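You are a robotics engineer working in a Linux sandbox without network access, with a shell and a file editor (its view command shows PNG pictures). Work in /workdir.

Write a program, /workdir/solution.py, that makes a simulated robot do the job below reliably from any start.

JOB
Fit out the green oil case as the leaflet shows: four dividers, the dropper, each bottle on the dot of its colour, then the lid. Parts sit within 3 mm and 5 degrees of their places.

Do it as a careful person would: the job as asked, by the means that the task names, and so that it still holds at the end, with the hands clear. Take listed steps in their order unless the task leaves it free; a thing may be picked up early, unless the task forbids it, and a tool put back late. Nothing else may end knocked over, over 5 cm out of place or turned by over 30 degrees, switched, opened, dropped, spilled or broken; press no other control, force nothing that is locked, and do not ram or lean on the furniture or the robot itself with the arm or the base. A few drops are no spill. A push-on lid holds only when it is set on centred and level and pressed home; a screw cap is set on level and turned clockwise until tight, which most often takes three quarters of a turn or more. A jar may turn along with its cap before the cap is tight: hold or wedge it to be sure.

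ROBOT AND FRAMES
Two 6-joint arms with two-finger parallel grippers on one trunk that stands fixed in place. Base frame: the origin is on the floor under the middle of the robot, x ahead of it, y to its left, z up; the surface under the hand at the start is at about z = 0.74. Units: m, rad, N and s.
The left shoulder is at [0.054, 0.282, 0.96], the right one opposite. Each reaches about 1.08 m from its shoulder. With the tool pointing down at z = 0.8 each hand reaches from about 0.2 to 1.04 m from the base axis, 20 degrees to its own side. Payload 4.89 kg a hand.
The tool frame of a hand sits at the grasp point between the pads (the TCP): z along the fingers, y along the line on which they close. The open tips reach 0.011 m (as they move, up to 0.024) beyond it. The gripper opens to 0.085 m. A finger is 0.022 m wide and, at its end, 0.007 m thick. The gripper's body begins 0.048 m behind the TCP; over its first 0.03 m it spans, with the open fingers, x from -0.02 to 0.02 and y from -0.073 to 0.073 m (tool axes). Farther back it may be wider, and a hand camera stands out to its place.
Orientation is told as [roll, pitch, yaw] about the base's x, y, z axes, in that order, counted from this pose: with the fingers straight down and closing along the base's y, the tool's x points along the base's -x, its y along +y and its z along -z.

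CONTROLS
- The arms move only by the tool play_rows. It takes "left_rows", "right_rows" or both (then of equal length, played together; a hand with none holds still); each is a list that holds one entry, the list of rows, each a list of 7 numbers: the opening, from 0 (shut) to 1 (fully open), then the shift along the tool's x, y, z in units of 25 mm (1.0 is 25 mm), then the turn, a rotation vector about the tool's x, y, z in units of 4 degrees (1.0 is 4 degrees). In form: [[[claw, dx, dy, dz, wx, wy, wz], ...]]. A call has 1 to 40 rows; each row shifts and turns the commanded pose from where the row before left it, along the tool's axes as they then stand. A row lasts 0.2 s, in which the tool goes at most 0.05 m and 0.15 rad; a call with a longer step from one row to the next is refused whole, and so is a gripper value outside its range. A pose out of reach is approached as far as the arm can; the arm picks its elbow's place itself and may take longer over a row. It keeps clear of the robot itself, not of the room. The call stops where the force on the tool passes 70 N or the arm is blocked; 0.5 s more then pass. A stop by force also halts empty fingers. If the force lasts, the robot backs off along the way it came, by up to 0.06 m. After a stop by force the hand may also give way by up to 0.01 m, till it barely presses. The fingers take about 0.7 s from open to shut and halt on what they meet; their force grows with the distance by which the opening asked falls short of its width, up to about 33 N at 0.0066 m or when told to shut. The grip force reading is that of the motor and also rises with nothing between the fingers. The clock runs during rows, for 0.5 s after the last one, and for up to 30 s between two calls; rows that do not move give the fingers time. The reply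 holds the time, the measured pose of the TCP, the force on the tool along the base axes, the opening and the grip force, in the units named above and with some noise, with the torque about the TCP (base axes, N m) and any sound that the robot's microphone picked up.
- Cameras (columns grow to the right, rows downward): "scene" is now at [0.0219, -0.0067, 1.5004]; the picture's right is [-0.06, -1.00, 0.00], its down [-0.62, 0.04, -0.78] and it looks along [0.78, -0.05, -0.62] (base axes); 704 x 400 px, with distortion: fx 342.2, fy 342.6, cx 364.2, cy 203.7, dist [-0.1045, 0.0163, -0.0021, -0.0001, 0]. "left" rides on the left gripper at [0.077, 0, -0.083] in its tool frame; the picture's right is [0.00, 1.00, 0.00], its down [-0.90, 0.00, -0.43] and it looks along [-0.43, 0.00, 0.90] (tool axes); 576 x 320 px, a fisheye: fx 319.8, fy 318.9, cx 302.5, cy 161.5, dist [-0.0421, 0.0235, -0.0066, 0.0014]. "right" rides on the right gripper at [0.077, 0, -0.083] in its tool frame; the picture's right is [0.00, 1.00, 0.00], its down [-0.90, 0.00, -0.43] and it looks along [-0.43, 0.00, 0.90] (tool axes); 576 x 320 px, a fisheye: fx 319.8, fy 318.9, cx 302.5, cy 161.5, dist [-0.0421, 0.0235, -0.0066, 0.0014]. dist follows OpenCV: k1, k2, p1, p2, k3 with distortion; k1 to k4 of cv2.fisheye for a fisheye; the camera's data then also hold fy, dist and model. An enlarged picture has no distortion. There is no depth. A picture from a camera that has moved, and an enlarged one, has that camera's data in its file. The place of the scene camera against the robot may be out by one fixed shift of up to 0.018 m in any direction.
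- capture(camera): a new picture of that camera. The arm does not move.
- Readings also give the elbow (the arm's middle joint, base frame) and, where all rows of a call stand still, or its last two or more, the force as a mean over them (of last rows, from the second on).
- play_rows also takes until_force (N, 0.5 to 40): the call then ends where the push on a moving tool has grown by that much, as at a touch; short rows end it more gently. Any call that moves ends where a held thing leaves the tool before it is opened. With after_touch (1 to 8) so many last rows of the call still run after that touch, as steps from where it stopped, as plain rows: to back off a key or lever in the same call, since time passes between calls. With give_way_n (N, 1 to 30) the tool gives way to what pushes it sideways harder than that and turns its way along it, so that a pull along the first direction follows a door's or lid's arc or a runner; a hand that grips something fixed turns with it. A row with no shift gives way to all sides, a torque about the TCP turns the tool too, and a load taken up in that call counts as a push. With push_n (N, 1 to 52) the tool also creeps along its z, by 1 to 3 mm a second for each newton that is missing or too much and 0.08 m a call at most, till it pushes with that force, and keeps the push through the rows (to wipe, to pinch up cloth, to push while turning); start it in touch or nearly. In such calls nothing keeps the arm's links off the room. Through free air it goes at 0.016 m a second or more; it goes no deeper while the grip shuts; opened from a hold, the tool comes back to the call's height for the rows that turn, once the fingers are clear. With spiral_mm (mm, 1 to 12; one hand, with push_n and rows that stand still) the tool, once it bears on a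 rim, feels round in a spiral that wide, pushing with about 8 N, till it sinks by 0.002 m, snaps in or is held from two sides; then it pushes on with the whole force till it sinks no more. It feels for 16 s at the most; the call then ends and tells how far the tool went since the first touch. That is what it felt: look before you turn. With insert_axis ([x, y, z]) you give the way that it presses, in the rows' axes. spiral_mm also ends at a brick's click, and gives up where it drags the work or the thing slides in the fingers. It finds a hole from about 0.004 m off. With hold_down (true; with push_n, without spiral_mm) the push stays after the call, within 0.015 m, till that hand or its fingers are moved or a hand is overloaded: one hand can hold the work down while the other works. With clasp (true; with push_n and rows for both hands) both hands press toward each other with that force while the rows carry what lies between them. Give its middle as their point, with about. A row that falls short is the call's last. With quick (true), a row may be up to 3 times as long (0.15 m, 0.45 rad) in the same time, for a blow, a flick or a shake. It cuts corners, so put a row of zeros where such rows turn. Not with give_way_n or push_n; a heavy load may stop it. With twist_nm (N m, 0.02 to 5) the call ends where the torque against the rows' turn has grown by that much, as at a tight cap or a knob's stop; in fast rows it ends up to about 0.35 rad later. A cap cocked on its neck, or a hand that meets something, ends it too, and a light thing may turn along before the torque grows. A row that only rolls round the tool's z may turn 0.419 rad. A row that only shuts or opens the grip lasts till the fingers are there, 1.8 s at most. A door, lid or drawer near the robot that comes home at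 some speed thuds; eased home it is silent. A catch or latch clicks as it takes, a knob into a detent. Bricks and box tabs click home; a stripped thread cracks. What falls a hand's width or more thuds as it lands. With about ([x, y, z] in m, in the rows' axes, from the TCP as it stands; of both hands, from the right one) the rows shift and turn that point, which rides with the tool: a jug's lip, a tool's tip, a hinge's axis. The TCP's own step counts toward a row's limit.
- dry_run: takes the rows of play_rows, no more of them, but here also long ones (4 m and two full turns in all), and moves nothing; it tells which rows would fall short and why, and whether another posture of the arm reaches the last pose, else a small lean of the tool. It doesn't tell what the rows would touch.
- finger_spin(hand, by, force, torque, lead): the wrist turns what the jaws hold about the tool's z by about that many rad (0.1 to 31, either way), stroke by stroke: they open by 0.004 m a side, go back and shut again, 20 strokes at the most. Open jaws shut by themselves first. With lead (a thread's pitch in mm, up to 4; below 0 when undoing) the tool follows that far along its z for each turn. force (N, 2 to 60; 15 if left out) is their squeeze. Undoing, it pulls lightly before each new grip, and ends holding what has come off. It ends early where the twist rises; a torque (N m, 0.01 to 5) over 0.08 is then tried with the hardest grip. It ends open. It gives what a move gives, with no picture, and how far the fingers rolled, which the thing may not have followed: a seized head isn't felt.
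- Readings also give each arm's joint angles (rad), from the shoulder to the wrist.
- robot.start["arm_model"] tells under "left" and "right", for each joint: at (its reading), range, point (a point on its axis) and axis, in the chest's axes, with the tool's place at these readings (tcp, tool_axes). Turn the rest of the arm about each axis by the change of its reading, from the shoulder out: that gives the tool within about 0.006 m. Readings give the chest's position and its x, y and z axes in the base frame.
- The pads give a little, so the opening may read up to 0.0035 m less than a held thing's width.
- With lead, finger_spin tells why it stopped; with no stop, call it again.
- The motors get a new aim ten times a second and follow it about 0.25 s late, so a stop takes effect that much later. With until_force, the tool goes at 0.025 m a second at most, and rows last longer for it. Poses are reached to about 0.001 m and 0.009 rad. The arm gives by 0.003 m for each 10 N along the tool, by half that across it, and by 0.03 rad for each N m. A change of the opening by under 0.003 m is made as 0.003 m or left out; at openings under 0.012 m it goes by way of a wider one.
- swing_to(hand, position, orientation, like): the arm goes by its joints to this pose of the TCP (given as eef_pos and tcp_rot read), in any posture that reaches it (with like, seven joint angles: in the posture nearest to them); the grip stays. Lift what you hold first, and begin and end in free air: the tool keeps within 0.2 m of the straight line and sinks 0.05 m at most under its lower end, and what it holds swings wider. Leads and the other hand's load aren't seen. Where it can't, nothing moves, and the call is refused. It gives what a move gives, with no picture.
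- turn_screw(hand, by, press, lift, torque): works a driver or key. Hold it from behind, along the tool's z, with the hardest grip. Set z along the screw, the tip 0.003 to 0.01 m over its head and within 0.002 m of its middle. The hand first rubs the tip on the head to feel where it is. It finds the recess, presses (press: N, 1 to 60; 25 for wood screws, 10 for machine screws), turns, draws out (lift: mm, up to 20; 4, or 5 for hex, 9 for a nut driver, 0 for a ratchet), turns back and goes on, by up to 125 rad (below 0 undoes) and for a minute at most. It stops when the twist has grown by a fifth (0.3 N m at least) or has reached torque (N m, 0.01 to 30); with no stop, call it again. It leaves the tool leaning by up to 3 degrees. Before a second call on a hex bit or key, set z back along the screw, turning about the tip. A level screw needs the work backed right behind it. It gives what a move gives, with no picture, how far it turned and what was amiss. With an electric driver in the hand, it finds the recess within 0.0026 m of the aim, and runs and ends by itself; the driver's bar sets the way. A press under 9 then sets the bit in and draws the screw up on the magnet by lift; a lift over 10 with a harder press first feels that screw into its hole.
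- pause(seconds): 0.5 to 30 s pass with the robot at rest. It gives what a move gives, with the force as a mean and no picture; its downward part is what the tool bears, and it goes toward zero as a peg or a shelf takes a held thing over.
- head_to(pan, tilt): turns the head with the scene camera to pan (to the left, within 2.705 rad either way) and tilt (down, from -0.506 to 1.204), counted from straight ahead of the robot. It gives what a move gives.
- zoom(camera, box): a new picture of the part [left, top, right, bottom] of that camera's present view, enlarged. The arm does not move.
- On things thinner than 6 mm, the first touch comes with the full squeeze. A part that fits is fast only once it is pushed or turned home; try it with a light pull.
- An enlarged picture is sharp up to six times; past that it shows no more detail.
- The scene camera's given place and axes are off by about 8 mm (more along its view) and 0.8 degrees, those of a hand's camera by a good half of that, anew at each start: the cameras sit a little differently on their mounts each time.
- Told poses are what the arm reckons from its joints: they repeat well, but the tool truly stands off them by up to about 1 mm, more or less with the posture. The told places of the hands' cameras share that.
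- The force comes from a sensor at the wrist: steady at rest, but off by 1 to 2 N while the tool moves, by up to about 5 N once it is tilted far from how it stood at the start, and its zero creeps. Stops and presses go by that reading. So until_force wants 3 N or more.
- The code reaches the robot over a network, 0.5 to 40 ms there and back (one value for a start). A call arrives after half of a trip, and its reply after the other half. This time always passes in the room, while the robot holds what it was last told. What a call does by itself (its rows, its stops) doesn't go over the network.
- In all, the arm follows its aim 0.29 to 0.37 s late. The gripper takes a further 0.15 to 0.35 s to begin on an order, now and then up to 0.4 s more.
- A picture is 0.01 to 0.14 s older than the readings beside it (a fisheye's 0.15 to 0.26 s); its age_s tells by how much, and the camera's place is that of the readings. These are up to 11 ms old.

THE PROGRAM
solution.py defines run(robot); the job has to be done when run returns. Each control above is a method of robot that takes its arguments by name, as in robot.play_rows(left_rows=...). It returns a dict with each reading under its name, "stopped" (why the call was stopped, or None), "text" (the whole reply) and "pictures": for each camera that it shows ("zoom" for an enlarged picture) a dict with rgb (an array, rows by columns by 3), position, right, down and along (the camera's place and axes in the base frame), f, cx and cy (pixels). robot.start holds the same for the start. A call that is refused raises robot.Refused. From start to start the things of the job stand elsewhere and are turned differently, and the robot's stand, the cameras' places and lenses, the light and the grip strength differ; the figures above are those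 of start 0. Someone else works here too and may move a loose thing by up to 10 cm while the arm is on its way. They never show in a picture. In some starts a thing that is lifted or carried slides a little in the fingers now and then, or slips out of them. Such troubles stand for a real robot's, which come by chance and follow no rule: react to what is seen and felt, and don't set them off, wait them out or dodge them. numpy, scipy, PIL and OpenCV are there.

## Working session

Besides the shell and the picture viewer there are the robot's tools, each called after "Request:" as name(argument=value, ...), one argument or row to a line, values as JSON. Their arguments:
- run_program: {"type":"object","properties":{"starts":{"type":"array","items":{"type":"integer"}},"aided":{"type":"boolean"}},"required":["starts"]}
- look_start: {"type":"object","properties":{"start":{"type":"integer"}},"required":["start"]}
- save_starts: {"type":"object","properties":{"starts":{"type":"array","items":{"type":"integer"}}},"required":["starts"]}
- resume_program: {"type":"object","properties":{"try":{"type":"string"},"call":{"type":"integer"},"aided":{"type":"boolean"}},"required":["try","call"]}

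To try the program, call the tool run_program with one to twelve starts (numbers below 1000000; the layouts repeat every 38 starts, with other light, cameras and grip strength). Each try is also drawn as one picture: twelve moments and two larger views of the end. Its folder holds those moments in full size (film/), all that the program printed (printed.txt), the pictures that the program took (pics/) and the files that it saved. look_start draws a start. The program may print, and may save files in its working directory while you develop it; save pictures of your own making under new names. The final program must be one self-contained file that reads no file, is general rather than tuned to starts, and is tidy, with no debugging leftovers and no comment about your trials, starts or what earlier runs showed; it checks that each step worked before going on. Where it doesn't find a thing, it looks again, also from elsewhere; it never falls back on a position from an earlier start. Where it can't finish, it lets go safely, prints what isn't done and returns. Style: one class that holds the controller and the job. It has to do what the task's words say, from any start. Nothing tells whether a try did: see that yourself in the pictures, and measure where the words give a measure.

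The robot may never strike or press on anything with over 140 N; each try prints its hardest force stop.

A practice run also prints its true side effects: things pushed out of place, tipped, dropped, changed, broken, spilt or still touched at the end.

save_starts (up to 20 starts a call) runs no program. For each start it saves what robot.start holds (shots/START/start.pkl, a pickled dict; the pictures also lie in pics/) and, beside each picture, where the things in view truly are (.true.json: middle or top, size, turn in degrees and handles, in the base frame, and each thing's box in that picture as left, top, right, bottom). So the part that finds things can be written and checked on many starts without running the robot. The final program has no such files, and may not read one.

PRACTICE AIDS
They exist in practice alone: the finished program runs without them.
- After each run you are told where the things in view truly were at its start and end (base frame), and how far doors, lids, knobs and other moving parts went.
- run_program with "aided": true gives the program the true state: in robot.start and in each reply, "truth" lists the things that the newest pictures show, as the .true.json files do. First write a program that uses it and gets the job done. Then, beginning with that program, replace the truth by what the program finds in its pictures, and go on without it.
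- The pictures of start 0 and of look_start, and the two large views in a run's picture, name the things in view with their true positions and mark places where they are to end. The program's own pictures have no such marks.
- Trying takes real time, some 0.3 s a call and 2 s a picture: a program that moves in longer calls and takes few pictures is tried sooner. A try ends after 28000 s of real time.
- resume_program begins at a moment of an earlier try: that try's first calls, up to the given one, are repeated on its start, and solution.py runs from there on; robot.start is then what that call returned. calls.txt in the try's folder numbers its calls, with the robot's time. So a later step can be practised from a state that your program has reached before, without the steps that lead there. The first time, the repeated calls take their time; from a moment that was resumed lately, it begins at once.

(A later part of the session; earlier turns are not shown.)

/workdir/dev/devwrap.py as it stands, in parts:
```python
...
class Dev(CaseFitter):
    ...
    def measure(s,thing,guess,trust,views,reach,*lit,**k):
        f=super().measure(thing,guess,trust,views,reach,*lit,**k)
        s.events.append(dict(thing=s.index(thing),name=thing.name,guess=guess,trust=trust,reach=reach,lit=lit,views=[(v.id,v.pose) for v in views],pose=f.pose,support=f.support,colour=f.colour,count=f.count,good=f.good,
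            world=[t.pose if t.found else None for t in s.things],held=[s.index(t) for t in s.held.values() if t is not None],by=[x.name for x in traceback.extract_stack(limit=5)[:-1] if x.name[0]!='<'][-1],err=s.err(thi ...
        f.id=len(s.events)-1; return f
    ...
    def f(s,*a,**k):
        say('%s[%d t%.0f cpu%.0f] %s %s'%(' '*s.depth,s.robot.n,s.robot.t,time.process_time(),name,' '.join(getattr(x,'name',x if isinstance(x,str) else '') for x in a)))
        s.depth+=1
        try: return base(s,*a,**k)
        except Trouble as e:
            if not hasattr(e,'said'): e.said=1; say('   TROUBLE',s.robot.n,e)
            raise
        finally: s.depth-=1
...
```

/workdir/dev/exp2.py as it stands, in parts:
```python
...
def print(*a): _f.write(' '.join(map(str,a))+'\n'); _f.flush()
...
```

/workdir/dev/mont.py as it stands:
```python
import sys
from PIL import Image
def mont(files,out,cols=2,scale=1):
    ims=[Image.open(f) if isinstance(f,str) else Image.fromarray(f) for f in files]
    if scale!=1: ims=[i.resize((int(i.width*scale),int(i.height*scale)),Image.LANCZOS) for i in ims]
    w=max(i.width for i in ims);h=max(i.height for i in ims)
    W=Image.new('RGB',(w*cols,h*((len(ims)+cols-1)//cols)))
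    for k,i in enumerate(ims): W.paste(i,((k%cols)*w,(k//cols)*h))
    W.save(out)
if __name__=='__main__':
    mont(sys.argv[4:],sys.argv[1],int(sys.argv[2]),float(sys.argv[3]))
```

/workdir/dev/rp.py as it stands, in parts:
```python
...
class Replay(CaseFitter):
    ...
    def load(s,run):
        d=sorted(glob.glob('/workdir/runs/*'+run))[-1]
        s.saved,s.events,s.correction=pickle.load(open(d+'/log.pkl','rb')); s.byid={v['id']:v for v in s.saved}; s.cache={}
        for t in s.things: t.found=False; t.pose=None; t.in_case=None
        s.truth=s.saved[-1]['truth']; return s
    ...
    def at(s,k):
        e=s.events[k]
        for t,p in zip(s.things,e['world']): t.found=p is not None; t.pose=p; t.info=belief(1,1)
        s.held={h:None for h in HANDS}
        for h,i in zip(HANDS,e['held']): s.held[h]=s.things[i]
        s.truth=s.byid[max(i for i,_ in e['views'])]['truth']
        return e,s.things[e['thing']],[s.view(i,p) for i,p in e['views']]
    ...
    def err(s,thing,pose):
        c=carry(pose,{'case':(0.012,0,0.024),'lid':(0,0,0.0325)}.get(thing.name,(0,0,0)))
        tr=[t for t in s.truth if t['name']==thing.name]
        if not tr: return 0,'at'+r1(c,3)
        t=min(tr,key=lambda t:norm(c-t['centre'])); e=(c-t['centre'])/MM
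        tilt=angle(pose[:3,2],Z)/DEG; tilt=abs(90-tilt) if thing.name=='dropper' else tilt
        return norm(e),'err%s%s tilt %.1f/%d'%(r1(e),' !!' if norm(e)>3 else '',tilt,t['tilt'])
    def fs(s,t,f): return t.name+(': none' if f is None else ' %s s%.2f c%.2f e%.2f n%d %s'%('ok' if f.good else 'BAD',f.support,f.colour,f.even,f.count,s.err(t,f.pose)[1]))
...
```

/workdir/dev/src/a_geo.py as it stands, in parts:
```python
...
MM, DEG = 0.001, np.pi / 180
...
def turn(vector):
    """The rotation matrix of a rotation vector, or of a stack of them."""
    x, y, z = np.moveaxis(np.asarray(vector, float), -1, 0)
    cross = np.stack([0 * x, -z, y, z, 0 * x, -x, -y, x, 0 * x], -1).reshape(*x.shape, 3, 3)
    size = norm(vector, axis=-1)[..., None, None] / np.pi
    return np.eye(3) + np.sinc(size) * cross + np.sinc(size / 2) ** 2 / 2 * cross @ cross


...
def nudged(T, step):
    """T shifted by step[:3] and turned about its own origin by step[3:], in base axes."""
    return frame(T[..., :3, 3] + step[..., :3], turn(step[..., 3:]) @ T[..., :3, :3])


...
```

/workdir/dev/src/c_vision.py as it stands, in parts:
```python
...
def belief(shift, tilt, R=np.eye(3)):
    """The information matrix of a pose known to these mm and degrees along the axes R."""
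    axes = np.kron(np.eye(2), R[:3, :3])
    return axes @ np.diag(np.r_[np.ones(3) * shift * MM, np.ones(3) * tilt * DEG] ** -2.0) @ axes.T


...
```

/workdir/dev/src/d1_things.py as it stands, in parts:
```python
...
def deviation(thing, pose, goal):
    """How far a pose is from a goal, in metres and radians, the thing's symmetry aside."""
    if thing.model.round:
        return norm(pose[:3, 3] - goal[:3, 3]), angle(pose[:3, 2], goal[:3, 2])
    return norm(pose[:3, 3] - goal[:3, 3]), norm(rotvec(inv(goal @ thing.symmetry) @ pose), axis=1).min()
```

```bash
cd /workdir; grep -n 'track case' runs/023_start31/log.txt | grep '!!' | cut -c1-150 | head; echo; grep -n 'track case' runs/023_start27/log.txt | grep '!!' | cut -c1-150| head; echo; cat runs/023_start*/log.txt | grep 'track case' | grep ' ok ' | grep -v '!!' | sed -E 's/.* s([0-9.]+) c.*/\1/' | sort -n | awk '{a[NR]=$1} END{print NR, a[1],a[int(NR*.01)],a[int(NR*.02)],a[int(NR*.05)],a[int(NR*.1)],a[int(NR*.25)],a[int(NR*.5)]}'
```

```text
209:   track case #369 ok s0.49 c0.74 n566 at(0.587 -0.025 0.764) err(1.8 6.4 -0.1) !! tilt 0.1/0 dyaw 0.2
216:   track case #377 BAD s0.24 c0.52 n574 at(0.587 -0.026 0.764) err(5.9 10.1 -0.1) !! tilt 0.1/0 dyaw -2.6
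217:   track case #378 ok s0.41 c0.77 n559 at(0.584 -0.026 0.764) err(3.1 10.4 -0.1) !! tilt 0.1/0 dyaw 0.2
236:   track case #393 ok s0.42 c0.69 n579 at(0.584 -0.026 0.764) err(2.9 10.2 -0.1) !! tilt 0.1/0 dyaw 0.5
243:   track case #401 ok s0.42 c0.67 n572 at(0.584 -0.026 0.764) err(3.0 10.2 -0.1) !! tilt 0.1/0 dyaw 0.4
250:   track case #409 ok s0.43 c0.69 n571 at(0.584 -0.026 0.764) err(3.0 10.2 -0.1) !! tilt 0.1/0 dyaw 0.4
269:   track case #425 ok s0.42 c0.82 n581 at(0.583 -0.027 0.764) err(2.2 9.4 -0.1) !! tilt 0.1/0 dyaw 0.4
276:   track case #433 ok s0.47 c0.79 n591 at(0.582 -0.029 0.764) err(1.4 6.8 -0.1) !! tilt 0.0/0 dyaw 0.4
283:   track case #445 ok s0.47 c0.79 n587 at(0.582 -0.029 0.764) err(1.4 6.6 -0.1) !! tilt 0.1/0 dyaw 0.5
302:   track case #465 ok s0.62 c0.76 n676 at(0.582 -0.029 0.764) err(1.2 6.7 -0.1) !! tilt 0.0/0 dyaw 0.4

167:   track case #345 BAD s0.36 c0.85 n594 at(0.593 0.043 0.764) err(-6.1 -2.1 -0.1) !! tilt 0.1/0 dyaw -0.4
168:   track case #346 ok s0.47 c0.70 n583 at(0.592 0.045 0.764) err(-6.9 0.2 -0.0) !! tilt 0.1/0 dyaw -0.5
174:   track case #353 BAD s0.38 c0.85 n580 at(0.593 0.044 0.764) err(-6.1 -1.5 -0.0) !! tilt 0.1/0 dyaw -0.6
175:   track case #354 ok s0.53 c0.72 n586 at(0.594 0.042 0.764) err(-5.5 -2.7 -0.0) !! tilt 0.2/0 dyaw -0.6
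181:   track case #361 BAD s0.37 c0.85 n555 at(0.593 0.043 0.764) err(-6.1 -2.1 -0.0) !! tilt 0.2/0 dyaw -0.4
182:   track case #362 ok s0.53 c0.72 n589 at(0.594 0.042 0.764) err(-5.2 -3.0 -0.0) !! tilt 0.2/0 dyaw -0.6

358 0.40 0.59 0.67 0.72 0.74 0.78 0.80
```

```bash
cd /workdir; cat dev/rp.py; ls runs | tail -12
```

```text
"""offline replay of logged views"""
import glob,sys,time,pickle,os
exec(compile(''.join(open(f).read() for f in sorted(glob.glob('/workdir/dev/src/[a-f]*.py'))),'src','exec'))
from mont import mont
NAMES=dict(lavender='purple',eucalyptus='blue',tea='teal',peppermint='green',lemon='yellow',mandarin='orange',clove='red',geranium='pink',frankincense='white')
_START=pickle.load(open('/workdir/shots/0/start.pkl','rb'))
def r1(v,k=1): return '('+' '.join('%.*f'%(k,x) for x in np.ravel(v))+')'
class Replay(CaseFitter):
    def __init__(s): super().__init__(SimpleNamespace(start=_START))
    def load(s,run):
        d=sorted(glob.glob('/workdir/runs/*'+run))[-1]
        s.saved,s.events,s.correction=pickle.load(open(d+'/log.pkl','rb')); s.byid={v['id']:v for v in s.saved}; s.cache={}
        for t in s.things: t.found=False; t.pose=None; t.in_case=None
        s.truth=s.saved[-1]['truth']; return s
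    def view(s,id,pose=None):
        p=s.byid[id]
        if id not in s.cache:
            rgb=cv2.imdecode(p['png'],1)
            v=SimpleNamespace(id=id,rgb=rgb,camera=p['camera'],image=(rgb/p['white']).astype(np.float32),f=p['f'],centre=p['centre'],told=p['told'],carrier=p['carrier'],blockers=[])
            for h in HANDS:
                solids=[solid(c) for c in gripper_parts(p['widths'][h])]
                v.blockers.append((solids[3:]+(solids[:2]+HOUSING)*(h!=v.camera),p['tools'][h],0.8*MM))
                if p['held'][h]: v.blockers.append((s.things[p['held'][h][0]].model.solids,p['held'][h][1],MM))
                if h!=v.camera: v.blockers.append((arm_solids(h,p['tools'][h]),np.eye(4),0.0))
            read_colours(v,s.densities,s.likely); s.cache[id]=v
        v=s.cache[id]
        if pose is None: s.correct(v)
        else: v.pose=pose
        return v
    def at(s,k):
        e=s.events[k]
        for t,p in zip(s.things,e['world']): t.found=p is not None; t.pose=p; t.info=belief(1,1)
        s.held={h:None for h in HANDS}
        for h,i in zip(HANDS,e['held']): s.held[h]=s.things[i]
        s.truth=s.byid[max(i for i,_ in e['views'])]['truth']
        return e,s.things[e['thing']],[s.view(i,p) for i,p in e['views']]
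    def redo(s,k):
        e,t,vs=s.at(k); return t,vs,s.measure(t,e['guess'],e['trust'],vs,e['reach'],*e.get('lit',()))
    def err(s,thing,pose):
        c=carry(pose,{'case':(0.012,0,0.024),'lid':(0,0,0.0325)}.get(thing.name,(0,0,0)))
        tr=[t for t in s.truth if t['name']==thing.name]
        if not tr: return 0,'at'+r1(c,3)
        t=min(tr,key=lambda t:norm(c-t['centre'])); e=(c-t['centre'])/MM
        tilt=angle(pose[:3,2],Z)/DEG; tilt=abs(90-tilt) if thing.name=='dropper' else tilt
        return norm(e),'err%s%s tilt %.1f/%d'%(r1(e),' !!' if norm(e)>3 else '',tilt,t['tilt'])
    def fs(s,t,f): return t.name+(': none' if f is None else ' %s s%.2f c%.2f e%.2f n%d %s'%('ok' if f.good else 'BAD',f.support,f.colour,f.even,f.count,s.err(t,f.pose)[1]))
def draw(view,marks,scale=1):
    im=cv2.resize(view.rgb,None,fx=scale,fy=scale,interpolation=cv2.INTER_CUBIC)
    for m in marks:
        if m is None: continue
        for p,w in zip(m.pixels,getattr(m,'weight',np.ones(len(m.pixels)))):
            cv2.circle(im,tuple(np.round(((p+0.5)*scale-0.5)*16).astype(int).tolist()),14,(0,255,0) if w>0.4 else (255,0,0),-1,cv2.LINE_AA,4)
    return im
def show(vs,f,out='/workdir/view/a.png',most=6,crop=True):
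    ims=[]
    for v,m in sorted([(v,m) for v,m in zip(vs,f.marks) if m],key=lambda x:-len(x[1].pixels))[:most]:
        lo,hi=m.pixels.min(0),m.pixels.max(0); c=(lo+hi)/2; r=max((hi-lo).max()*0.65,40); k=200/r
        im=cv2.warpAffine(v.rgb,np.array([[k,0,200-k*c[0]],[0,k,200-k*c[1]]]),(400,400),flags=cv2.INTER_CUBIC)
        for p,w in zip(m.pixels,m.weight): cv2.circle(im,tuple(np.round(((p-c)*k+200)*16).astype(int).tolist()),16,(0,255,0) if w>0.4 else (255,0,0),-1,cv2.LINE_AA,4)
        cv2.putText(im,'%d %s'%(v.id,v.camera),(4,14),0,0.5,(255,255,0),1); ims.append(im)
    if out and ims: mont(ims,out,min(3,len(ims)))
    return ims
if __name__=='__main__':
    s=Replay().load(sys.argv[1]); ims=[]
    for k in map(int,sys.argv[2:]):
        t,vs,f=s.redo(k); print(k,s.events[k]['by'],s.fs(t,f)); ims+=show(vs,f,None,6 if len(sys.argv)==3 else 3)
    mont(ims,'/workdir/view/a.png',min(len(ims),4 if len(ims)>6 else 3))
022_start13
022_start3
022_start5
022_start6
023_start12
023_start15
023_start20
023_start24
023_start27
023_start31
023_start34
023_start37
```

```bash
cd /workdir; sed -n 150,190p runs/023_start27/log.txt | cut -c1-165; echo; sed -n 196,222p runs/023_start31/log.txt | cut -c1-165
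```

```text
 [194 t378 cpu60] inspect dark divider
  [194 t378 cpu60] find dark divider
   track case #301 ok s0.72 c0.85 n1684 at(0.590 0.044 0.764) err(0.8 -0.8 0.0) tilt 0.1/0 dyaw -0.4
   track tray #302 ok s0.90 c1.00 n81 at(0.819 -0.150 0.739)
   search dark divider #317 ok s0.83 c1.00 n601 e0.99 at(0.545 0.048 0.779) err(1.4 -0.8 -2.5) tilt 88.8/90 dyaw -0.4
   search dark divider #328 ok s0.84 c0.99 n935 e0.94 at(0.545 0.049 0.780) err(1.1 -0.3 -0.5) tilt 89.1/90 dyaw -0.5
   track case #331 ok s0.80 c0.94 n1942 at(0.590 0.044 0.764) err(1.0 -0.6 -0.1) tilt 0.1/0 dyaw -0.4
 [204 t401 cpu66] plan dark divider
   move cost 85 seat
 [204 t401 cpu66] take dark divider 
   way left cost 10+55 open 53 lean -0 w 30 q (-21 28 109 -0 -0 64)
   track dark divider #332 ok s0.85 c1.00 n295 e0.96 at(0.545 0.049 0.780) err(0.9 -0.5 -0.6) tilt 89.6/90 dyaw -0.5
   align (0.6 0.1 0.0) (0.1 0.2 -0.1) x1 (0.6 0.1 0.0) (0.1 0.2 -0.1)
 [212 t420 cpu67] hand_over left
   held #337 s0.84 c1.00 n382 slip (0.6 0.1 0.1) (0.0 0.2 0.7) at(0.619 0.000 0.920) err(1.4 0.2 -1.7) tilt 44.9/45 dyaw 0.1
   held #342 s0.89 c1.00 n323 slip (0.8 -0.3 -1.2) (0.0 0.0 -0.0) at(0.619 0.001 0.921) err(0.6 0.0 -0.7) tilt 44.9/45 dyaw 0.1
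 [225 t443 cpu67] seat right 
   track case #345 BAD s0.36 c0.85 n594 at(0.593 0.043 0.764) err(-6.1 -2.1 -0.1) !! tilt 0.1/0 dyaw -0.4
   track case #346 ok s0.47 c0.70 n583 at(0.592 0.045 0.764) err(-6.9 0.2 -0.0) !! tilt 0.1/0 dyaw -0.5
   held #350 s0.84 c1.00 n388 slip (0.6 0.8 -0.5) (0.5 0.6 0.0) at(0.560 0.033 0.842) err(-0.8 0.6 -0.3) tilt 0.9/0 dyaw -0.3
   align (-0.9 0.2 0.0) (0.0 -0.3 0.2) x2 (0.3 -0.9 0.2) (-0.0 0.3 -0.3)
   touch 32.7 (0.6 0.1 0.3)
   TROUBLE 234 the dark divider came to a stop 33 mm above its seat
 [234 t458 cpu68] seat right 
   track case #353 BAD s0.38 c0.85 n580 at(0.593 0.044 0.764) err(-6.1 -1.5 -0.0) !! tilt 0.1/0 dyaw -0.6
   track case #354 ok s0.53 c0.72 n586 at(0.594 0.042 0.764) err(-5.5 -2.7 -0.0) !! tilt 0.2/0 dyaw -0.6
   held #359 s0.83 c1.00 n391 slip (-0.4 -0.1 -0.9) (0.2 -2.6 -0.1) at(0.563 0.035 0.842) err(-0.9 0.7 0.0) tilt 2.5/3 dyaw -0.2
   align (-1.6 -0.4 0.0) (-0.0 0.0 -0.1) x2 (0.5 -0.5 -0.2) (-0.0 0.0 0.4)
   touch 30.9 (0.1 -0.4 2.1)
   TROUBLE 243 the dark divider came to a stop 31 mm above its seat
 [243 t470 cpu69] seat right 
   track case #361 BAD s0.37 c0.85 n555 at(0.593 0.043 0.764) err(-6.1 -2.1 -0.0) !! tilt 0.2/0 dyaw -0.4
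   track case #362 ok s0.53 c0.72 n589 at(0.594 0.042 0.764) err(-5.2 -3.0 -0.0) !! tilt 0.2/0 dyaw -0.6
   held #367 s0.86 c1.00 n378 slip (0.3 0.3 -0.6) (0.2 3.5 0.1) at(0.565 0.031 0.842) err(-0.5 -0.0 0.6) tilt 3.6/3 dyaw 0.1
   align (0.4 -1.0 0.0) (0.1 -0.0 -0.2) x2 (-0.6 0.1 0.2) (0.1 -0.0 -0.2)
   touch 34.3 (0.1 0.3 1.5)
   TROUBLE 252 the dark divider came to a stop 34 mm above its seat
[252 t482 cpu70] put_down right
 [252 t482 cpu70] leave right 
   touch -0.2 (0.1 0.0 0.7)
[256 t494 cpu70] install dark divider

   move cost 8 seat
 [275 t513 cpu71] take teal bottle 
   way right cost 0+30 open 38 lean -0 w 20 q (1 52 62 -0 0 -1)
   track teal bottle #360 ok s0.85 c0.86 n212 at(0.854 -0.276 0.778) err(-0.9 0.9 0.6) tilt 0.3/0
   align (-0.1 -0.7 0.0) (0.1 0.1 -0.1) x1 (-0.2 -0.7 0.0) (0.1 0.1 -0.1)
 [283 t528 cpu71] seat right 
   track case #361 ok s0.76 c0.95 n573 at(0.589 -0.027 0.764) err(-1.0 0.4 -0.1) tilt 0.1/0 dyaw 0.5
   held #368 s0.87 c0.90 n375 slip (-0.1 -0.4 0.1) (-0.7 -0.1 1.0) at(0.560 0.009 0.856) err(-0.7 0.4 0.0) tilt 0.7/1
   touch 7.7 (0.7 0.2 1.2)
   align (1.3 0.8 0.0) (0.3 -0.6 -0.1) x1 (-0.2 0.1 0.4) (-0.0 0.2 -0.1)
   touch 51.7 (0.5 -0.4 0.0)
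   TROUBLE 291 the teal bottle came to a stop 52 mm above its seat
 [291 t539 cpu72] seat right 
   track case #369 ok s0.49 c0.74 n566 at(0.587 -0.025 0.764) err(1.8 6.4 -0.1) !! tilt 0.1/0 dyaw 0.2
   held #374 s0.89 c0.90 n368 slip (-1.0 0.2 0.2) (-0.1 -1.5 -0.3) at(0.560 0.010 0.856) err(-1.2 0.5 -0.1) tilt 1.8/2
   touch 4.7 (0.1 -0.1 -0.2)
   align (1.0 1.2 0.0) (0.5 -0.7 0.0) x1 (-0.0 0.1 -0.1) (0.1 -0.2 0.1)
   touch 41.2 (0.7 0.4 1.1)
   TROUBLE 299 the teal bottle came to a stop 41 mm above its seat
 [299 t549 cpu73] seat right 
   track case #377 BAD s0.24 c0.52 n574 at(0.587 -0.026 0.764) err(5.9 10.1 -0.1) !! tilt 0.1/0 dyaw -2.6
   track case #378 ok s0.41 c0.77 n559 at(0.584 -0.026 0.764) err(3.1 10.4 -0.1) !! tilt 0.1/0 dyaw 0.2
   held #382 s0.90 c0.91 n370 slip (-0.1 -0.1 0.3) (-0.1 0.0 -0.6) at(0.556 0.011 0.855) err(-0.1 0.3 -1.0) tilt 0.3/0
   touch 13.1 (0.2 0.0 1.0)
   align (0.1 0.4 0.0) (-0.3 0.3 -0.6) x2 (0.2 -0.6 -0.4) (-0.3 -0.3 -0.0)
   touch 57.7 (0.9 0.1 1.5)
   TROUBLE 308 the teal bottle came to a stop 58 mm above its seat
```

```bash
cd /workdir/dev; cat ed.py; cat > tk.py <<'E'
from rp import *
import glob
rng=np.random.default_rng(0)
for run in sys.argv[1:]:
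    s=Replay().load(run)
    for k,e in enumerate(s.events):
        if e['name']=='case' and e['by']=='track' and e['count']>=25 and (e['support']<0.68 or '!!' in e['err']):
            e,t,vs=s.at(k)
            for p in s.parts:
                p.in_case=None
                if p.found and p not in s.held.values() and deviation(p,p.pose,e['guess']@p.seat)[0]<4*MM: p.in_case=inv(e['guess'])@p.pose
            t0=time.time()
            ring_=[np.r_[turn(Z*a*np.pi/4)@X*7*MM,0,0,0] for a in range(8)]
            fits=[s.measure(t,nudged(e['guess'],st),belief((6,6,0.1),(0.05,0.05,3)),vs,6*MM) for st in ring_]
            b=max(fits,key=lambda f:f.merit)
            print(run,k,[v.camera[0] for v in vs],'was s%.2f c%.2f n%d'%(e['support'],e['colour'],e['count']),e['err'].split(')',1)[1][:22],'->',s.fs(t,b)[5:55],sum(f.merit>0.9*b.merit for f in fits),'%.1fs'%(time.time()-t0))
E
sed -i 's/p not in s.held.values()/all(p is not h for h in s.held.values())/' tk.py; ./py tk.py 023_start31 023_start27 023_start12 023_start15 023_start20 023_start24 023_start34 023_start37
```

```text
def sub(f,a,b):
    f='/workdir/dev/'+(f if f.endswith('devwrap.py') or '/' in f else 'src/'+f); s=open(f).read(); assert s.count(a)==1,(f,s.count(a),a); open(f,'w').write(s.replace(a,b))
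def between(f,a,b,new):
    f='/workdir/dev/src/'+f; s=open(f).read(); i=s.index(a); j=s.index(b,i) if b else len(s); open(f,'w').write(s[:i]+new+s[j:])
023_start31 369 ['r'] was s0.49 c0.74 n566  err(1.8 6.4 -0.1) !!  -> ok s0.78 c0.94 e0.32 n628 err(-0.4 0.1 -0.1) tilt  3 0.6s
023_start31 377 ['r'] was s0.24 c0.52 n574  err(5.9 10.1 -0.1) !! -> ok s0.49 c0.79 e0.32 n607 err(1.4 6.3 -0.1) !! til 3 0.4s
023_start31 378 ['s'] was s0.41 c0.77 n559  err(3.1 10.4 -0.1) !! -> ok s0.79 c0.98 e0.61 n534 err(0.2 1.3 -0.1) tilt 0 1 0.4s
023_start31 393 ['r'] was s0.42 c0.69 n579  err(2.9 10.2 -0.1) !! -> ok s0.78 c0.84 e0.33 n576 err(-0.1 0.1 -0.1) tilt  2 0.4s
023_start31 401 ['r'] was s0.42 c0.67 n572  err(3.0 10.2 -0.1) !! -> ok s0.78 c0.88 e0.33 n565 err(0.0 0.2 -0.1) tilt 0 2 0.5s
023_start31 409 ['r'] was s0.43 c0.69 n571  err(3.0 10.2 -0.1) !! -> ok s0.78 c0.84 e0.30 n565 err(0.0 -0.0 -0.1) tilt  1 0.8s
023_start31 425 ['r'] was s0.42 c0.82 n581  err(2.2 9.4 -0.1) !!  -> ok s0.81 c0.89 e0.39 n618 err(-0.5 -0.1 -0.1) tilt 2 1.0s
023_start31 433 ['r'] was s0.47 c0.79 n591  err(1.4 6.8 -0.1) !!  -> ok s0.79 c0.94 e0.33 n604 err(-0.5 0.2 -0.1) tilt  2 1.0s
023_start31 445 ['r'] was s0.47 c0.79 n587  err(1.4 6.6 -0.1) !!  -> ok s0.81 c0.90 e0.29 n576 err(-0.5 0.1 -0.1) tilt  3 0.5s
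023_start31 465 ['r'] was s0.62 c0.76 n676  err(1.2 6.7 -0.1) !!  -> ok s0.82 c0.88 e0.53 n708 err(-0.7 0.3 -0.1) tilt  3 0.5s
023_start31 473 ['r'] was s0.64 c0.86 n620  err(1.0 6.4 -0.1) !!  -> ok s0.81 c0.86 e0.43 n644 err(-0.9 0.1 -0.1) tilt  3 0.5s
023_start31 485 ['r'] was s0.61 c0.76 n672  err(1.4 6.4 -0.1) !!  -> ok s0.83 c0.87 e0.55 n709 err(-0.5 -0.1 -0.1) tilt 2 0.6s
023_start31 493 ['r'] was s0.65 c0.80 n632  err(1.2 6.3 -0.0) !!  -> ok s0.82 c0.91 e0.54 n653 err(-0.8 0.0 -0.1) tilt  3 0.5s
023_start31 501 ['r'] was s0.60 c0.73 n638  err(1.3 6.8 -0.0) !!  -> ok s0.84 c0.83 e0.48 n663 err(-0.7 0.3 -0.0) tilt  4 0.5s
023_start31 509 ['r'] was s0.47 c0.76 n523  err(1.2 6.5 -0.0) !!  -> ok s0.78 c0.88 e0.28 n492 err(-0.4 0.3 -0.0) tilt  4 0.5s
023_start31 517 ['r'] was s0.44 c0.72 n545  err(0.9 6.2 -0.1) !!  -> ok s0.75 c0.85 e0.38 n539 err(-0.6 0.1 -0.0) tilt  4 0.5s
023_start31 525 ['r'] was s0.40 c0.57 n555  err(0.8 6.1 -0.1) !!  -> ok s0.77 c0.83 e0.33 n569 err(-0.8 0.1 -0.1) tilt  4 0.4s
023_start31 526 ['s'] was s0.82 c0.99 n608  err(1.0 6.2 -0.1) !!  -> ok s0.81 c0.99 e0.55 n610 err(1.0 6.2 -0.1) !! til 7 0.4s
023_start31 543 ['r'] was s0.49 c0.55 n502  err(0.9 4.2 -0.1) !!  -> ok s0.75 c0.81 e0.32 n506 err(-0.3 0.2 -0.1) tilt  3 0.5s
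023_start31 544 ['s'] was s0.76 c1.00 n597  err(1.0 6.3 -0.1) !!  -> ok s0.77 c1.00 e0.55 n553 err(1.0 6.3 -0.1) !! til 5 0.4s
023_start31 555 ['r', 's'] was s0.58 c0.75 n1163  err(1.6 6.6 -0.1) !!  -> ok s0.59 c0.77 e0.41 n1186 err(-0.3 0.2 -0.1) tilt 6 0.8s
023_start31 568 ['r'] was s0.52 c0.55 n423  err(1.5 6.6 -0.1) !!  -> ok s0.75 c0.96 e0.28 n421 err(-0.4 0.2 -0.1) tilt  3 0.4s
023_start31 580 ['r'] was s0.51 c0.53 n426  err(1.3 6.8 -0.1) !!  -> ok s0.74 c0.92 e0.24 n430 err(-0.5 0.5 -0.1) tilt  2 0.4s
023_start31 581 ['s'] was s0.77 c0.97 n647  err(1.4 6.6 -0.1) !!  -> ok s0.75 c0.98 e0.42 n647 err(1.2 6.5 -0.1) !! til 7 0.5s
023_start31 592 ['r', 's'] was s0.66 c0.84 n1112  err(1.2 6.6 -0.1) !!  -> ok s0.67 c0.83 e0.44 n1023 err(1.3 6.6 -0.1) !! ti 6 1.0s
023_start31 594 ['r', 'r'] was s0.45 c0.51 n1550  err(1.3 6.8 -0.0) !!  -> ok s0.75 c0.85 e0.39 n1515 err(-0.6 0.2 -0.1) tilt 3 1.0s
023_start31 625 ['r', 's'] was s0.59 c0.85 n1076  err(-0.3 0.1 -0.1) ti -> ok s0.68 c0.84 e0.39 n1061 err(1.5 6.5 -0.1) !! ti 3 0.8s
023_start31 646 ['r', 's'] was s0.66 c0.86 n1116  err(0.3 3.6 0.0) !! t -> ok s0.65 c0.89 e0.40 n1075 err(-1.0 2.7 -0.1) tilt 5 0.8s
023_start27 345 ['r'] was s0.36 c0.85 n594  err(-6.1 -2.1 -0.1) ! -> ok s0.80 c0.98 e0.20 n589 err(0.4 0.6 -0.1) tilt 0 3 0.5s
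023_start27 346 ['s'] was s0.47 c0.70 n583  err(-6.9 0.2 -0.0) !! -> ok s0.83 c0.97 e0.41 n540 err(1.2 -0.3 -0.1) tilt  3 0.4s
023_start27 353 ['r'] was s0.38 c0.85 n580  err(-6.1 -1.5 -0.0) ! -> ok s0.82 c0.94 e0.20 n586 err(0.3 0.9 -0.0) tilt 0 3 0.4s
023_start27 354 ['s'] was s0.53 c0.72 n586  err(-5.5 -2.7 -0.0) ! -> ok s0.81 c0.97 e0.42 n572 err(1.4 -0.4 -0.0) tilt  3 0.4s
023_start27 361 ['r'] was s0.37 c0.85 n555  err(-6.1 -2.1 -0.0) ! -> ok s0.81 c0.93 e0.21 n539 err(0.2 0.9 -0.0) tilt 0 2 0.4s
023_start27 362 ['s'] was s0.53 c0.72 n589  err(-5.2 -3.0 -0.0) ! -> ok s0.82 c0.99 e0.42 n567 err(1.4 -0.4 -0.0) tilt  4 0.6s
023_start27 383 ['r'] was s0.47 c0.94 n609  err(-2.9 -0.7 -0.1) t -> ok s0.82 c0.98 e0.17 n565 err(0.3 0.7 -0.0) tilt 0 3 0.5s
023_start12 484 ['r', 's'] was s0.65 c0.64 n684  err(-0.9 -0.8 0.0) ti -> ok s0.64 c0.65 e0.36 n680 err(-0.9 -0.9 0.0) tilt  4 0.9s
023_start15 319 ['r', 'r'] was s0.62 c0.75 n1720  err(1.0 -0.5 -0.2) ti -> ok s0.62 c0.77 e0.62 n1735 err(1.0 -0.6 -0.1) tilt 5 0.7s
023_start15 503 ['r', 'r'] was s0.67 c0.98 n565  err(-0.0 -1.5 0.1) ti -> ok s0.67 c0.98 e0.54 n566 err(0.0 -1.5 0.2) tilt 0 2 0.6s
023_start15 727 ['r', 'r'] was s0.67 c0.93 n1123  err(-0.1 -1.1 0.2) ti -> ok s0.64 c0.92 e0.32 n1196 err(-0.2 -1.0 0.2) tilt 3 0.8s
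023_start15 861 ['r', 'r'] was s0.68 c0.82 n1156  err(0.2 -0.9 0.2) til -> ok s0.63 c0.75 e0.26 n1183 err(0.2 -0.9 0.2) tilt  4 0.9s
023_start20 223 ['r', 'r', 'r'] was s0.31 c0.77 n2268  err(-2.1 2.7 0.1) !!  -> ok s0.81 c0.95 e0.19 n2306 err(0.1 -0.0 0.2) tilt  3 1.3s
023_start24 345 ['l'] was s0.32 c0.64 n686  err(4.2 -0.9 -0.2) !! -> ok s0.80 c0.89 e0.38 n700 err(-0.1 0.8 -0.2) tilt  2 0.7s
023_start24 346 ['s'] was s0.38 c0.88 n678  err(4.1 -1.3 -0.3) !! -> ok s0.82 c1.00 e0.41 n704 err(0.4 0.2 -0.2) tilt 0 4 0.4s
023_start24 671 ['l', 'l'] was s0.36 c0.57 n1320  err(-0.4 1.0 -0.1) ti -> BAD s0.36 c0.49 e0.67 n1349 err(-0.4 1.0 -0.1) til 3 0.9s
023_start34 396 ['r'] was s0.66 c0.84 n229  err(0.4 3.3 -0.0) !!  -> ok s0.66 c0.77 e0.42 n225 err(0.4 3.4 -0.2) !! til 2 0.3s
023_start34 404 ['r', 's'] was s0.71 c0.78 n350  err(0.7 3.3 -0.0) !!  -> ok s0.68 c0.81 e0.30 n355 err(1.0 3.4 -0.0) !! til 6 0.6s
023_start37 1039 ['l', 'l'] was s0.32 c0.49 n1293  err(0.8 -0.4 -0.5) ti -> BAD s0.33 c0.52 e0.24 n1253 err(0.8 -0.4 -0.5) til 3 0.9s
023_start37 1065 ['s', 's', 's', 's'] was s0.40 c0.70 n1011  err(1.1 0.6 -0.6) til -> ok s0.43 c0.73 e0.65 n936 err(1.3 0.0 -0.5) tilt 0 3 1.1s
```

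```bash
cd /workdir; grep -n '#39[0-9]\|#40[0-9]' runs/023_start34/log.txt | head -3; awk 'NR>=196 && NR<=240' runs/023_start34/log.txt | cut -c1-160; cd dev; ./py rp.py 023_start34 396 404
```

```text
238:   search teal bottle #393 ok s0.90 c0.91 n482 at(0.588 -0.188 0.753) err(0.7 0.1 0.1) tilt 89.0/90
243:   track teal bottle #395 ok s0.92 c0.96 n214 at(0.588 -0.188 0.753) err(0.7 0.3 -0.1) tilt 88.9/90
246:   track case #396 ok s0.66 c0.84 n229 at(0.638 0.005 0.764) err(0.4 3.3 -0.0) !! tilt 0.2/0 dyaw 0.0
   search dropper #356 ok s0.71 c1.00 n361 at(0.631 0.262 0.748) err(-0.1 0.8 -0.1) tilt 0.6/55
   track rack #360 ok s0.68 c1.00 n72 at(0.876 0.263 0.739)
 [265 t499 cpu71] plan dropper
   move cost 149 to(0.642 0.225 0.749) tilt 94
 [265 t499 cpu73] take dropper 
   way left cost 8+64 open 31 lean -70 w 13 q (5 38 95 15 -14 -22)
   track dropper #361 ok s0.74 c1.00 n170 at(0.631 0.262 0.748) err(0.1 1.4 -0.0) tilt 1.2/55
   align (0.3 0.1 0.0) (0.1 -0.0 0.1) x0 (0.3 0.1 0.0) (0.1 -0.0 0.1)
 [272 t513 cpu73] leave left 
   touch 1.5 (0.7 0.1 -0.1)
[276 t526 cpu74] install dropper
 [276 t526 cpu74] inspect dropper
   search dropper #362 ok s0.75 c1.00 n356 at(0.643 0.229 0.748) err(-0.6 1.7 0.0) tilt 0.6/62
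   track rack #366 ok s0.65 c1.00 n100 at(0.876 0.264 0.739)
 [280 t531 cpu75] plan dropper
   move cost 29 seat
 [280 t531 cpu75] take dropper 
   way left cost 14+34 open 34 lean 75 w 16 q (-12 38 100 3 14 -103)
   track dropper #367 ok s0.87 c1.00 n172 at(0.644 0.227 0.748) err(-0.4 0.2 0.2) tilt 0.8/62
   align (0.1 0.1 0.0) (-0.2 -0.2 0.4) x2 (-0.0 -0.1 0.0) (0.3 -0.2 -0.0)
 [289 t547 cpu75] seat left 
   track case #368 ok s0.82 c1.00 n619 at(0.637 0.004 0.764) err(0.2 0.7 -0.2) tilt 0.1/0 dyaw 0.0
   held #374 s0.86 c0.92 n237 slip (1.1 0.8 0.9) (0.1 -0.7 -0.2) at(0.688 0.032 0.864) err(-0.0 1.5 -0.5) tilt 0.4/63
   align (-0.7 -0.0 0.0) (-0.0 -0.1 -0.3) x2 (0.3 0.1 0.1) (-0.0 0.5 0.2)
   touch -0.6 (0.1 -0.9 0.5)
   track case #376 ok s0.83 c0.95 n1360 at(0.637 0.004 0.764) err(-0.8 1.7 -0.2) tilt 0.1/0 dyaw 0.1
   check #377 dropper SEATED s0.83 c0.99 n185 off (0.1 0.6 -0.1) 0.3deg at(0.687 0.033 0.786) err(-0.4 2.0 -0.2) tilt 0.3/63
[301 t566 cpu76] install teal bottle
 [301 t566 cpu76] inspect teal bottle
   search teal bottle #378 ok s0.90 c0.96 n433 at(1.023 -0.238 0.766) err(0.7 -0.9 0.4) tilt 53.4/54
   track leaflet #385 ok s0.81 c0.94 n153 at(1.036 -0.041 0.739)
   track tray #386 ok s0.79 c1.00 n178 at(0.866 -0.295 0.739)
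 [306 t578 cpu78] plan teal bottle
   move cost 116 to(0.588 -0.189 0.753) tilt 90
 [306 t578 cpu80] take teal bottle 
   way right cost 6+35 open 43 lean -75 w 25 q (1 71 39 -22 7 -1)
   track teal bottle #387 ok s0.91 c0.96 n218 at(1.023 -0.237 0.766) err(1.0 -0.2 0.3) tilt 53.3/54
   align (-0.2 0.7 0.0) (-0.1 0.1 0.1) x2 (-0.1 -0.2 -0.1) (-0.1 0.1 0.1)
 [315 t596 cpu80] leave right 
   touch -1.0 (-0.2 0.3 0.6)
[319 t607 cpu80] install teal bottle
 [319 t607 cpu80] inspect teal bottle
   search teal bottle #393 ok s0.90 c0.91 n482 at(0.588 -0.188 0.753) err(0.7 0.1 0.1) tilt 89.0/90
 [323 t612 cpu82] plan teal bottle
   move cost 37 seat
396 track case ok s0.66 c0.84 e0.16 n229 err(0.4 3.3 -0.0) !! tilt 0.2/0
404 track case ok s0.71 c0.84 e0.26 n350 err(0.7 3.3 -0.0) !! tilt 0.3/0
```

View /workdir/view/a.png

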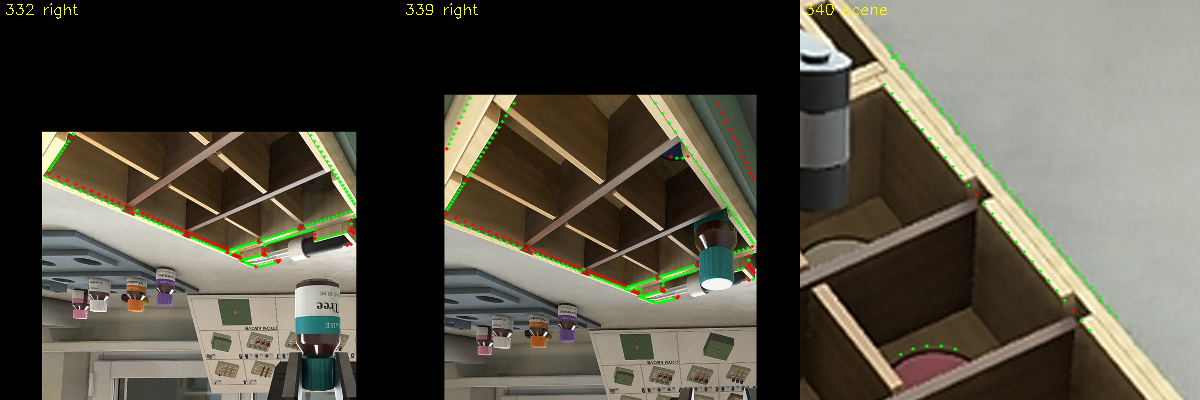

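```bash
cd /workdir/dev; cat > tk2.py <<'E'
from rp import *
for run in sys.argv[1:]:
    s=Replay().load(run)
    for k,e in enumerate(s.events):
        if e['name']=='case' and e['by']=='track' and e['count']>=25 and len(e['views'])==1 and e['good']:
            d=norm(e['pose'][:3,3]-e['guess'][:3,3])/MM
            if d<1.5 and e['count']>400: continue
            e,t,vs=s.at(k)
            for p in s.parts:
                p.in_case=None
                if p.found and all(p is not h for h in s.held.values()) and deviation(p,p.pose,e['guess']@p.seat)[0]<4*MM: p.in_case=inv(e['guess'])@p.pose
            f=s.measure(t,e['guess'],belief((0.7,0.7,0.1),(0.05,0.05,0.3)),vs,2*MM)
            print(run,k,[v.camera[0] for v in vs],'d%.1f'%d,'was s%.2f c%.2f n%d'%(e['support'],e['colour'],e['count']),e['err'].split(')',1)[1][:22],'->',s.fs(t,f)[5:52],'before',s.err(t,e['guess'])[1][:18])
E
./py tk2.py 023_start12 023_start15 023_start20 023_start24 023_start34 023_start37 022_start3 022_start5 022_start6 022_start13 2>&1 | tail -50
```

```text
023_start12 476 ['r'] d1.2 was s0.79 c0.96 n215  err(-0.5 -0.7 0.0) ti -> ok s0.79 c0.96 e0.22 n216 err(-0.7 -0.5 -0.0) t before err(-1.4 0.1 -0.0)
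023_start12 532 ['r'] d1.2 was s0.82 c0.93 n364  err(-0.6 -0.7 0.0) ti -> ok s0.81 c0.94 e0.19 n356 err(-0.7 -0.6 0.0) ti before err(-1.3 0.1 0.0) 
023_start12 561 ['l'] d2.2 was s0.79 c0.97 n309  err(-1.8 1.0 -0.0) ti -> ok s0.57 c0.73 e0.12 n317 err(-0.8 -1.5 0.1) ti before err(-0.7 -0.9 0.1)
023_start12 656 ['r'] d0.7 was s0.77 c0.88 n325  err(-0.8 -0.3 -0.1) t -> ok s0.76 c0.88 e0.43 n325 err(-0.9 -0.2 -0.1) t before err(-1.3 0.2 -0.1)
023_start12 714 ['r'] d1.1 was s0.82 c0.97 n383  err(-0.8 -0.7 -0.0) t -> ok s0.82 c0.97 e0.46 n382 err(-0.9 -0.5 -0.1) t before err(-1.2 0.2 -0.1)
023_start12 885 ['l'] d0.9 was s0.81 c0.93 n290  err(-2.2 0.5 -0.1) ti -> ok s0.81 c0.93 e0.23 n290 err(-2.0 0.4 -0.1) ti before err(-1.4 0.2 -0.0)
023_start15 360 ['l'] d2.1 was s0.77 c0.93 n725  err(0.2 0.4 -0.0) til -> ok s0.75 c0.93 e0.62 n728 err(0.5 0.0 -0.0) til before err(1.5 -1.4 -0.0)
023_start15 483 ['r'] d1.2 was s0.81 c0.92 n228  err(1.3 -0.5 0.1) til -> ok s0.71 c0.87 e0.74 n233 err(1.3 0.8 0.1) tilt before err(0.1 -0.6 0.1) 
023_start15 568 ['r'] d1.7 was s0.83 c0.91 n255  err(1.0 -0.1 0.2) til -> ok s0.83 c0.91 e0.68 n253 err(0.7 -0.5 0.2) til before err(-0.0 -1.5 0.1)
023_start15 588 ['r'] d0.6 was s0.81 c0.96 n378  err(1.4 -0.4 0.2) til -> ok s0.81 c0.94 e0.36 n377 err(1.3 -0.3 0.2) til before err(1.0 -0.0 0.2) 
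023_start15 659 ['r'] d0.6 was s0.75 c0.94 n108  err(0.3 -0.2 0.3) til -> ok s0.75 c0.94 e0.65 n109 err(0.3 -0.4 0.3) til before err(0.2 -0.8 0.3) 
023_start15 716 ['r'] d0.4 was s0.82 c0.95 n223  err(0.8 -0.3 0.2) til -> ok s0.82 c0.95 e0.39 n225 err(0.7 -0.3 0.2) til before err(0.4 -0.4 0.2) 
023_start15 765 ['r'] d0.8 was s0.71 c0.95 n395  err(0.1 -0.1 0.2) til -> ok s0.72 c0.98 e0.46 n398 err(0.2 -0.3 0.2) til before err(0.4 -0.9 0.2) 
023_start15 794 ['r'] d0.4 was s0.71 c0.97 n218  err(0.3 0.4 0.2) tilt -> ok s0.72 c0.97 e0.60 n215 err(0.3 0.3 0.2) tilt before err(0.3 0.1 0.2) t
023_start15 929 ['s'] d0.1 was s0.87 c0.97 n382  err(-0.3 0.5 0.2) til -> ok s0.87 c0.98 e0.20 n382 err(-0.4 0.5 0.2) til before err(-0.5 0.5 0.2) 
023_start20 243 ['l'] d3.5 was s0.84 c0.95 n777  err(-0.1 -1.1 0.1) ti -> ok s0.54 c0.89 e0.13 n795 err(-2.8 1.4 0.1) !!  before err(-2.9 1.0 0.1) 
023_start20 649 ['r'] d0.7 was s0.82 c0.86 n251  err(0.3 0.1 -0.0) til -> ok s0.82 c0.82 e0.50 n250 err(0.2 -0.0 0.0) til before err(-0.2 -0.4 0.0)
023_start24 154 ['r'] d1.6 was s0.84 c0.96 n790  err(0.9 0.4 -0.0) til -> ok s0.84 c0.93 e0.22 n789 err(0.6 0.5 -0.0) til before err(-0.6 0.8 -0.0)
023_start24 217 ['r'] d2.3 was s0.72 c0.99 n685  err(0.4 -0.0 -0.0) ti -> BAD s0.37 c0.81 e0.22 n687 err(3.0 1.0 -0.0) !! before err(1.9 1.7 -0.0) 
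023_start24 500 ['r'] d0.3 was s0.79 c0.96 n396  err(0.6 0.6 -0.2) til -> ok s0.79 c0.96 e0.19 n396 err(0.6 0.5 -0.2) til before err(0.7 0.3 -0.2) 
023_start24 530 ['r'] d0.9 was s0.82 c0.95 n181  err(-0.2 1.0 -0.2) ti -> ok s0.81 c0.95 e0.53 n181 err(-0.0 0.8 -0.2) ti before err(0.5 0.3 -0.2) 
023_start24 560 ['r'] d0.1 was s0.86 c0.93 n134  err(-0.3 1.3 -0.1) ti -> ok s0.86 c0.94 e0.44 n134 err(-0.3 1.3 -0.1) ti before err(-0.4 1.2 -0.1)
023_start34 205 ['l'] d2.4 was s0.79 c0.99 n684  err(-0.3 1.3 -0.3) ti -> ok s0.43 c0.81 e0.26 n696 err(1.1 -1.1 -0.3) ti before err(0.9 -0.8 -0.3)
023_start34 338 ['r'] d5.6 was s0.78 c0.77 n649  err(1.7 -0.8 -0.1) ti -> BAD s0.41 c0.64 e0.31 n606 err(-3.7 2.2 -0.2) ! before err(-3.7 1.2 -0.2)
023_start34 368 ['l'] d2.6 was s0.82 c1.00 n619  err(0.2 0.7 -0.2) til -> ok s0.60 c0.90 e0.19 n623 err(1.0 -0.3 -0.2) ti before err(1.9 -1.2 -0.2)
023_start34 396 ['r'] d2.0 was s0.66 c0.84 n229  err(0.4 3.3 -0.0) !!  -> ok s0.41 c0.88 e0.56 n227 err(-0.9 1.8 -0.2) ti before err(-0.8 1.7 -0.2)
023_start34 452 ['r'] d2.9 was s0.84 c0.90 n656  err(0.7 0.4 -0.0) til -> ok s0.56 c0.75 e0.21 n663 err(-0.3 2.7 -0.0) ti before err(0.7 3.3 -0.0) 
023_start34 552 ['r'] d2.2 was s0.84 c0.78 n149  err(0.9 1.8 -0.0) til -> ok s0.53 c0.65 e0.18 n142 err(-0.8 0.1 -0.2) ti before err(-0.0 -0.2 -0.1
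023_start34 571 ['r'] d2.5 was s0.82 c0.91 n470  err(0.5 -0.4 0.2) til -> ok s0.60 c0.87 e0.55 n470 err(-0.5 1.9 0.1) til before err(1.1 2.0 0.1) t
023_start34 628 ['r'] d0.6 was s0.81 c0.89 n391  err(0.5 -0.2 -0.1) ti -> ok s0.81 c0.92 e0.28 n390 err(0.5 -0.3 -0.1) ti before err(0.4 -0.8 -0.1)
023_start34 814 ['s'] d0.2 was s0.81 c0.99 n394  err(-0.6 0.8 -0.0) ti -> ok s0.81 c0.99 e0.62 n394 err(-0.6 0.8 -0.0) ti before err(-0.5 0.7 -0.0)
023_start37 380 ['r'] d2.0 was s0.78 c0.91 n697  err(-1.0 1.1 -0.9) ti -> ok s0.72 c0.96 e0.51 n685 err(-0.5 -0.0 -1.0) t before err(0.2 -0.5 -1.0)
023_start37 646 ['r'] d0.3 was s0.84 c1.00 n393  err(-0.0 0.7 -0.5) ti -> ok s0.84 c1.00 e0.65 n393 err(-0.1 0.7 -0.5) ti before err(-0.3 0.8 -0.5)
023_start37 736 ['r'] d0.9 was s0.76 c0.61 n210  err(0.6 -0.0 -0.5) ti -> ok s0.76 c0.61 e0.67 n208 err(0.4 0.1 -0.5) til before err(-0.0 0.7 -0.5)
023_start37 756 ['r'] d1.1 was s0.86 c1.00 n105  err(0.1 -1.0 -0.4) ti -> ok s0.85 c0.93 e0.47 n104 err(0.2 -0.7 -0.5) ti before err(0.4 0.1 -0.5) 
023_start37 927 ['l'] d0.2 was s0.74 c0.91 n235  err(1.0 -0.2 -0.5) ti -> ok s0.74 c0.91 e0.20 n233 err(1.0 -0.2 -0.5) ti before err(0.8 -0.1 -0.5)
023_start37 986 ['l'] d1.3 was s0.78 c0.95 n306  err(1.0 -0.4 -0.5) ti -> ok s0.77 c0.95 e0.44 n307 err(0.8 -0.5 -0.5) ti before err(-0.3 -0.4 -0.5
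022_start3 787 ['l'] d1.5 was s0.76 c1.00 n685  err(0.7 -0.9 0.1) til -> ok s0.76 c1.00 e0.55 n685 err(0.9 -1.0 0.1) til before err(1.8 -1.8 0.1) 
```

```bash
cd /workdir/dev; ls -la src; grep -n 'def track' -A10 src/f1_see.py
```

```text
total 120
drwxr-xr-x 2 agent agent  4096 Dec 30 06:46 .
drwxr-xr-x 5 agent agent  4096 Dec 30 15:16 ..
-rw-r--r-- 1 agent agent  6341 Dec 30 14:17 a_geo.py
-rw-r--r-- 1 agent agent  6363 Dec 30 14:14 b_models.py
-rw-r--r-- 1 agent agent 20389 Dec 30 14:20 c_vision.py
-rw-r--r-- 1 agent agent  6669 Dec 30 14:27 d1_things.py
-rw-r--r-- 1 agent agent  6229 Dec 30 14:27 d2_arm.py
-rw-r--r-- 1 agent agent 12028 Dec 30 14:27 e_ctl.py
-rw-r--r-- 1 agent agent 15481 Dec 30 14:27 f1_see.py
-rw-r--r-- 1 agent agent  9898 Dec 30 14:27 f2_plan.py
-rw-r--r-- 1 agent agent 15817 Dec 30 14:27 f3_act.py
-rw-r--r-- 1 agent agent    47 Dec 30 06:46 g_run.py
56:    def track(self, thing, views):
57-        """Refines a thing's pose, if it is still where it was."""
58-        drift = belief((2, 2, 0.1), (0.05, 0.05, 1)) if thing.flat else belief((2, 2, 0.5), (1, 1, 2))
59-        fit = self.measure(thing, thing.pose, inv(inv(thing.info) + inv(drift)), views, 5 * MM)
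60-        if fit.good:
61-            thing.info = fit.info
62-            self.note(thing, fit.pose)
63-        return fit
64-
65-    def best_fit(self, thing, views, guesses=()):
66-        """Looks for a thing all over these views, and at some guessed poses."""
```

```bash
cd /workdir; sed -n 172,197p runs/023_start31/log.txt | cut -c1-150
```

```text
 [247 t468 cpu66] inspect dropper
   search dropper #336 ok s0.72 c1.00 n346 at(0.952 -0.448 0.755) err(-0.2 0.9 -0.6) tilt 0.4/45
   track tray #337 ok s0.65 c1.00 n254 at(0.815 -0.346 0.740)
 [251 t475 cpu67] plan dropper
   move cost 101 seat
 [251 t475 cpu67] take dropper 
   way right cost 81+34 open 23 lean 75 w 16 q (-15 64 48 -5 16 -45)
   track dropper #338 ok s0.78 c0.99 n172 at(0.952 -0.448 0.756) err(-0.4 0.7 -0.1) tilt 0.7/45
   align (0.2 0.1 0.0) (0.1 0.0 0.4) x1 (0.2 0.1 0.0) (0.1 0.0 0.4)
 [259 t488 cpu67] seat right 
   track case #339 ok s0.79 c1.00 n604 at(0.589 -0.027 0.764) err(0.1 0.2 -0.1) tilt 0.1/0 dyaw 0.4
   held #346 s0.80 c0.91 n192 slip (0.0 -0.7 0.0) (-0.4 0.2 0.2) at(0.609 0.025 0.867) err(-1.8 0.8 0.3) tilt 0.4/52
   align (0.2 -0.3 0.0) (0.2 0.4 -0.1) x2 (-0.1 -0.6 0.9) (0.2 -0.2 -0.0)
   touch 0.1 (0.4 0.0 1.5)
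   track case #347 ok s0.80 c0.99 n1370 at(0.589 -0.027 0.764) err(-0.8 0.1 -0.1) tilt 0.1/0 dyaw 0.4
   check #348 dropper SEATED s0.85 c1.00 n167 off (-0.1 -0.6 0.0) 0.4deg at(0.610 0.027 0.786) err(-1.1 0.6 -0.1) tilt 0.2/45
[271 t506 cpu69] install teal bottle
 [271 t506 cpu69] inspect teal bottle
   search teal bottle #353 ok s0.85 c0.88 n408 at(0.854 -0.277 0.777) err(-0.8 0.5 0.5) tilt 0.3/0
   track leaflet #356 ok s0.88 c1.00 n35 at(0.983 -0.090 0.740)
   track tray #357 ok s0.81 c1.00 n347 at(0.814 -0.345 0.740)
   track purple bottle #358 ok s0.82 c0.71 n375 at(0.769 -0.294 0.777) err(-0.3 0.7 0.0) tilt 0.1/0
   track pink bottle #359 ok s0.86 c0.91 n409 at(0.849 -0.344 0.777) err(-0.7 0.8 0.3) tilt 0.2/0
 [275 t513 cpu70] plan teal bottle
   move cost 8 seat
 [275 t513 cpu71] take teal bottle 
```

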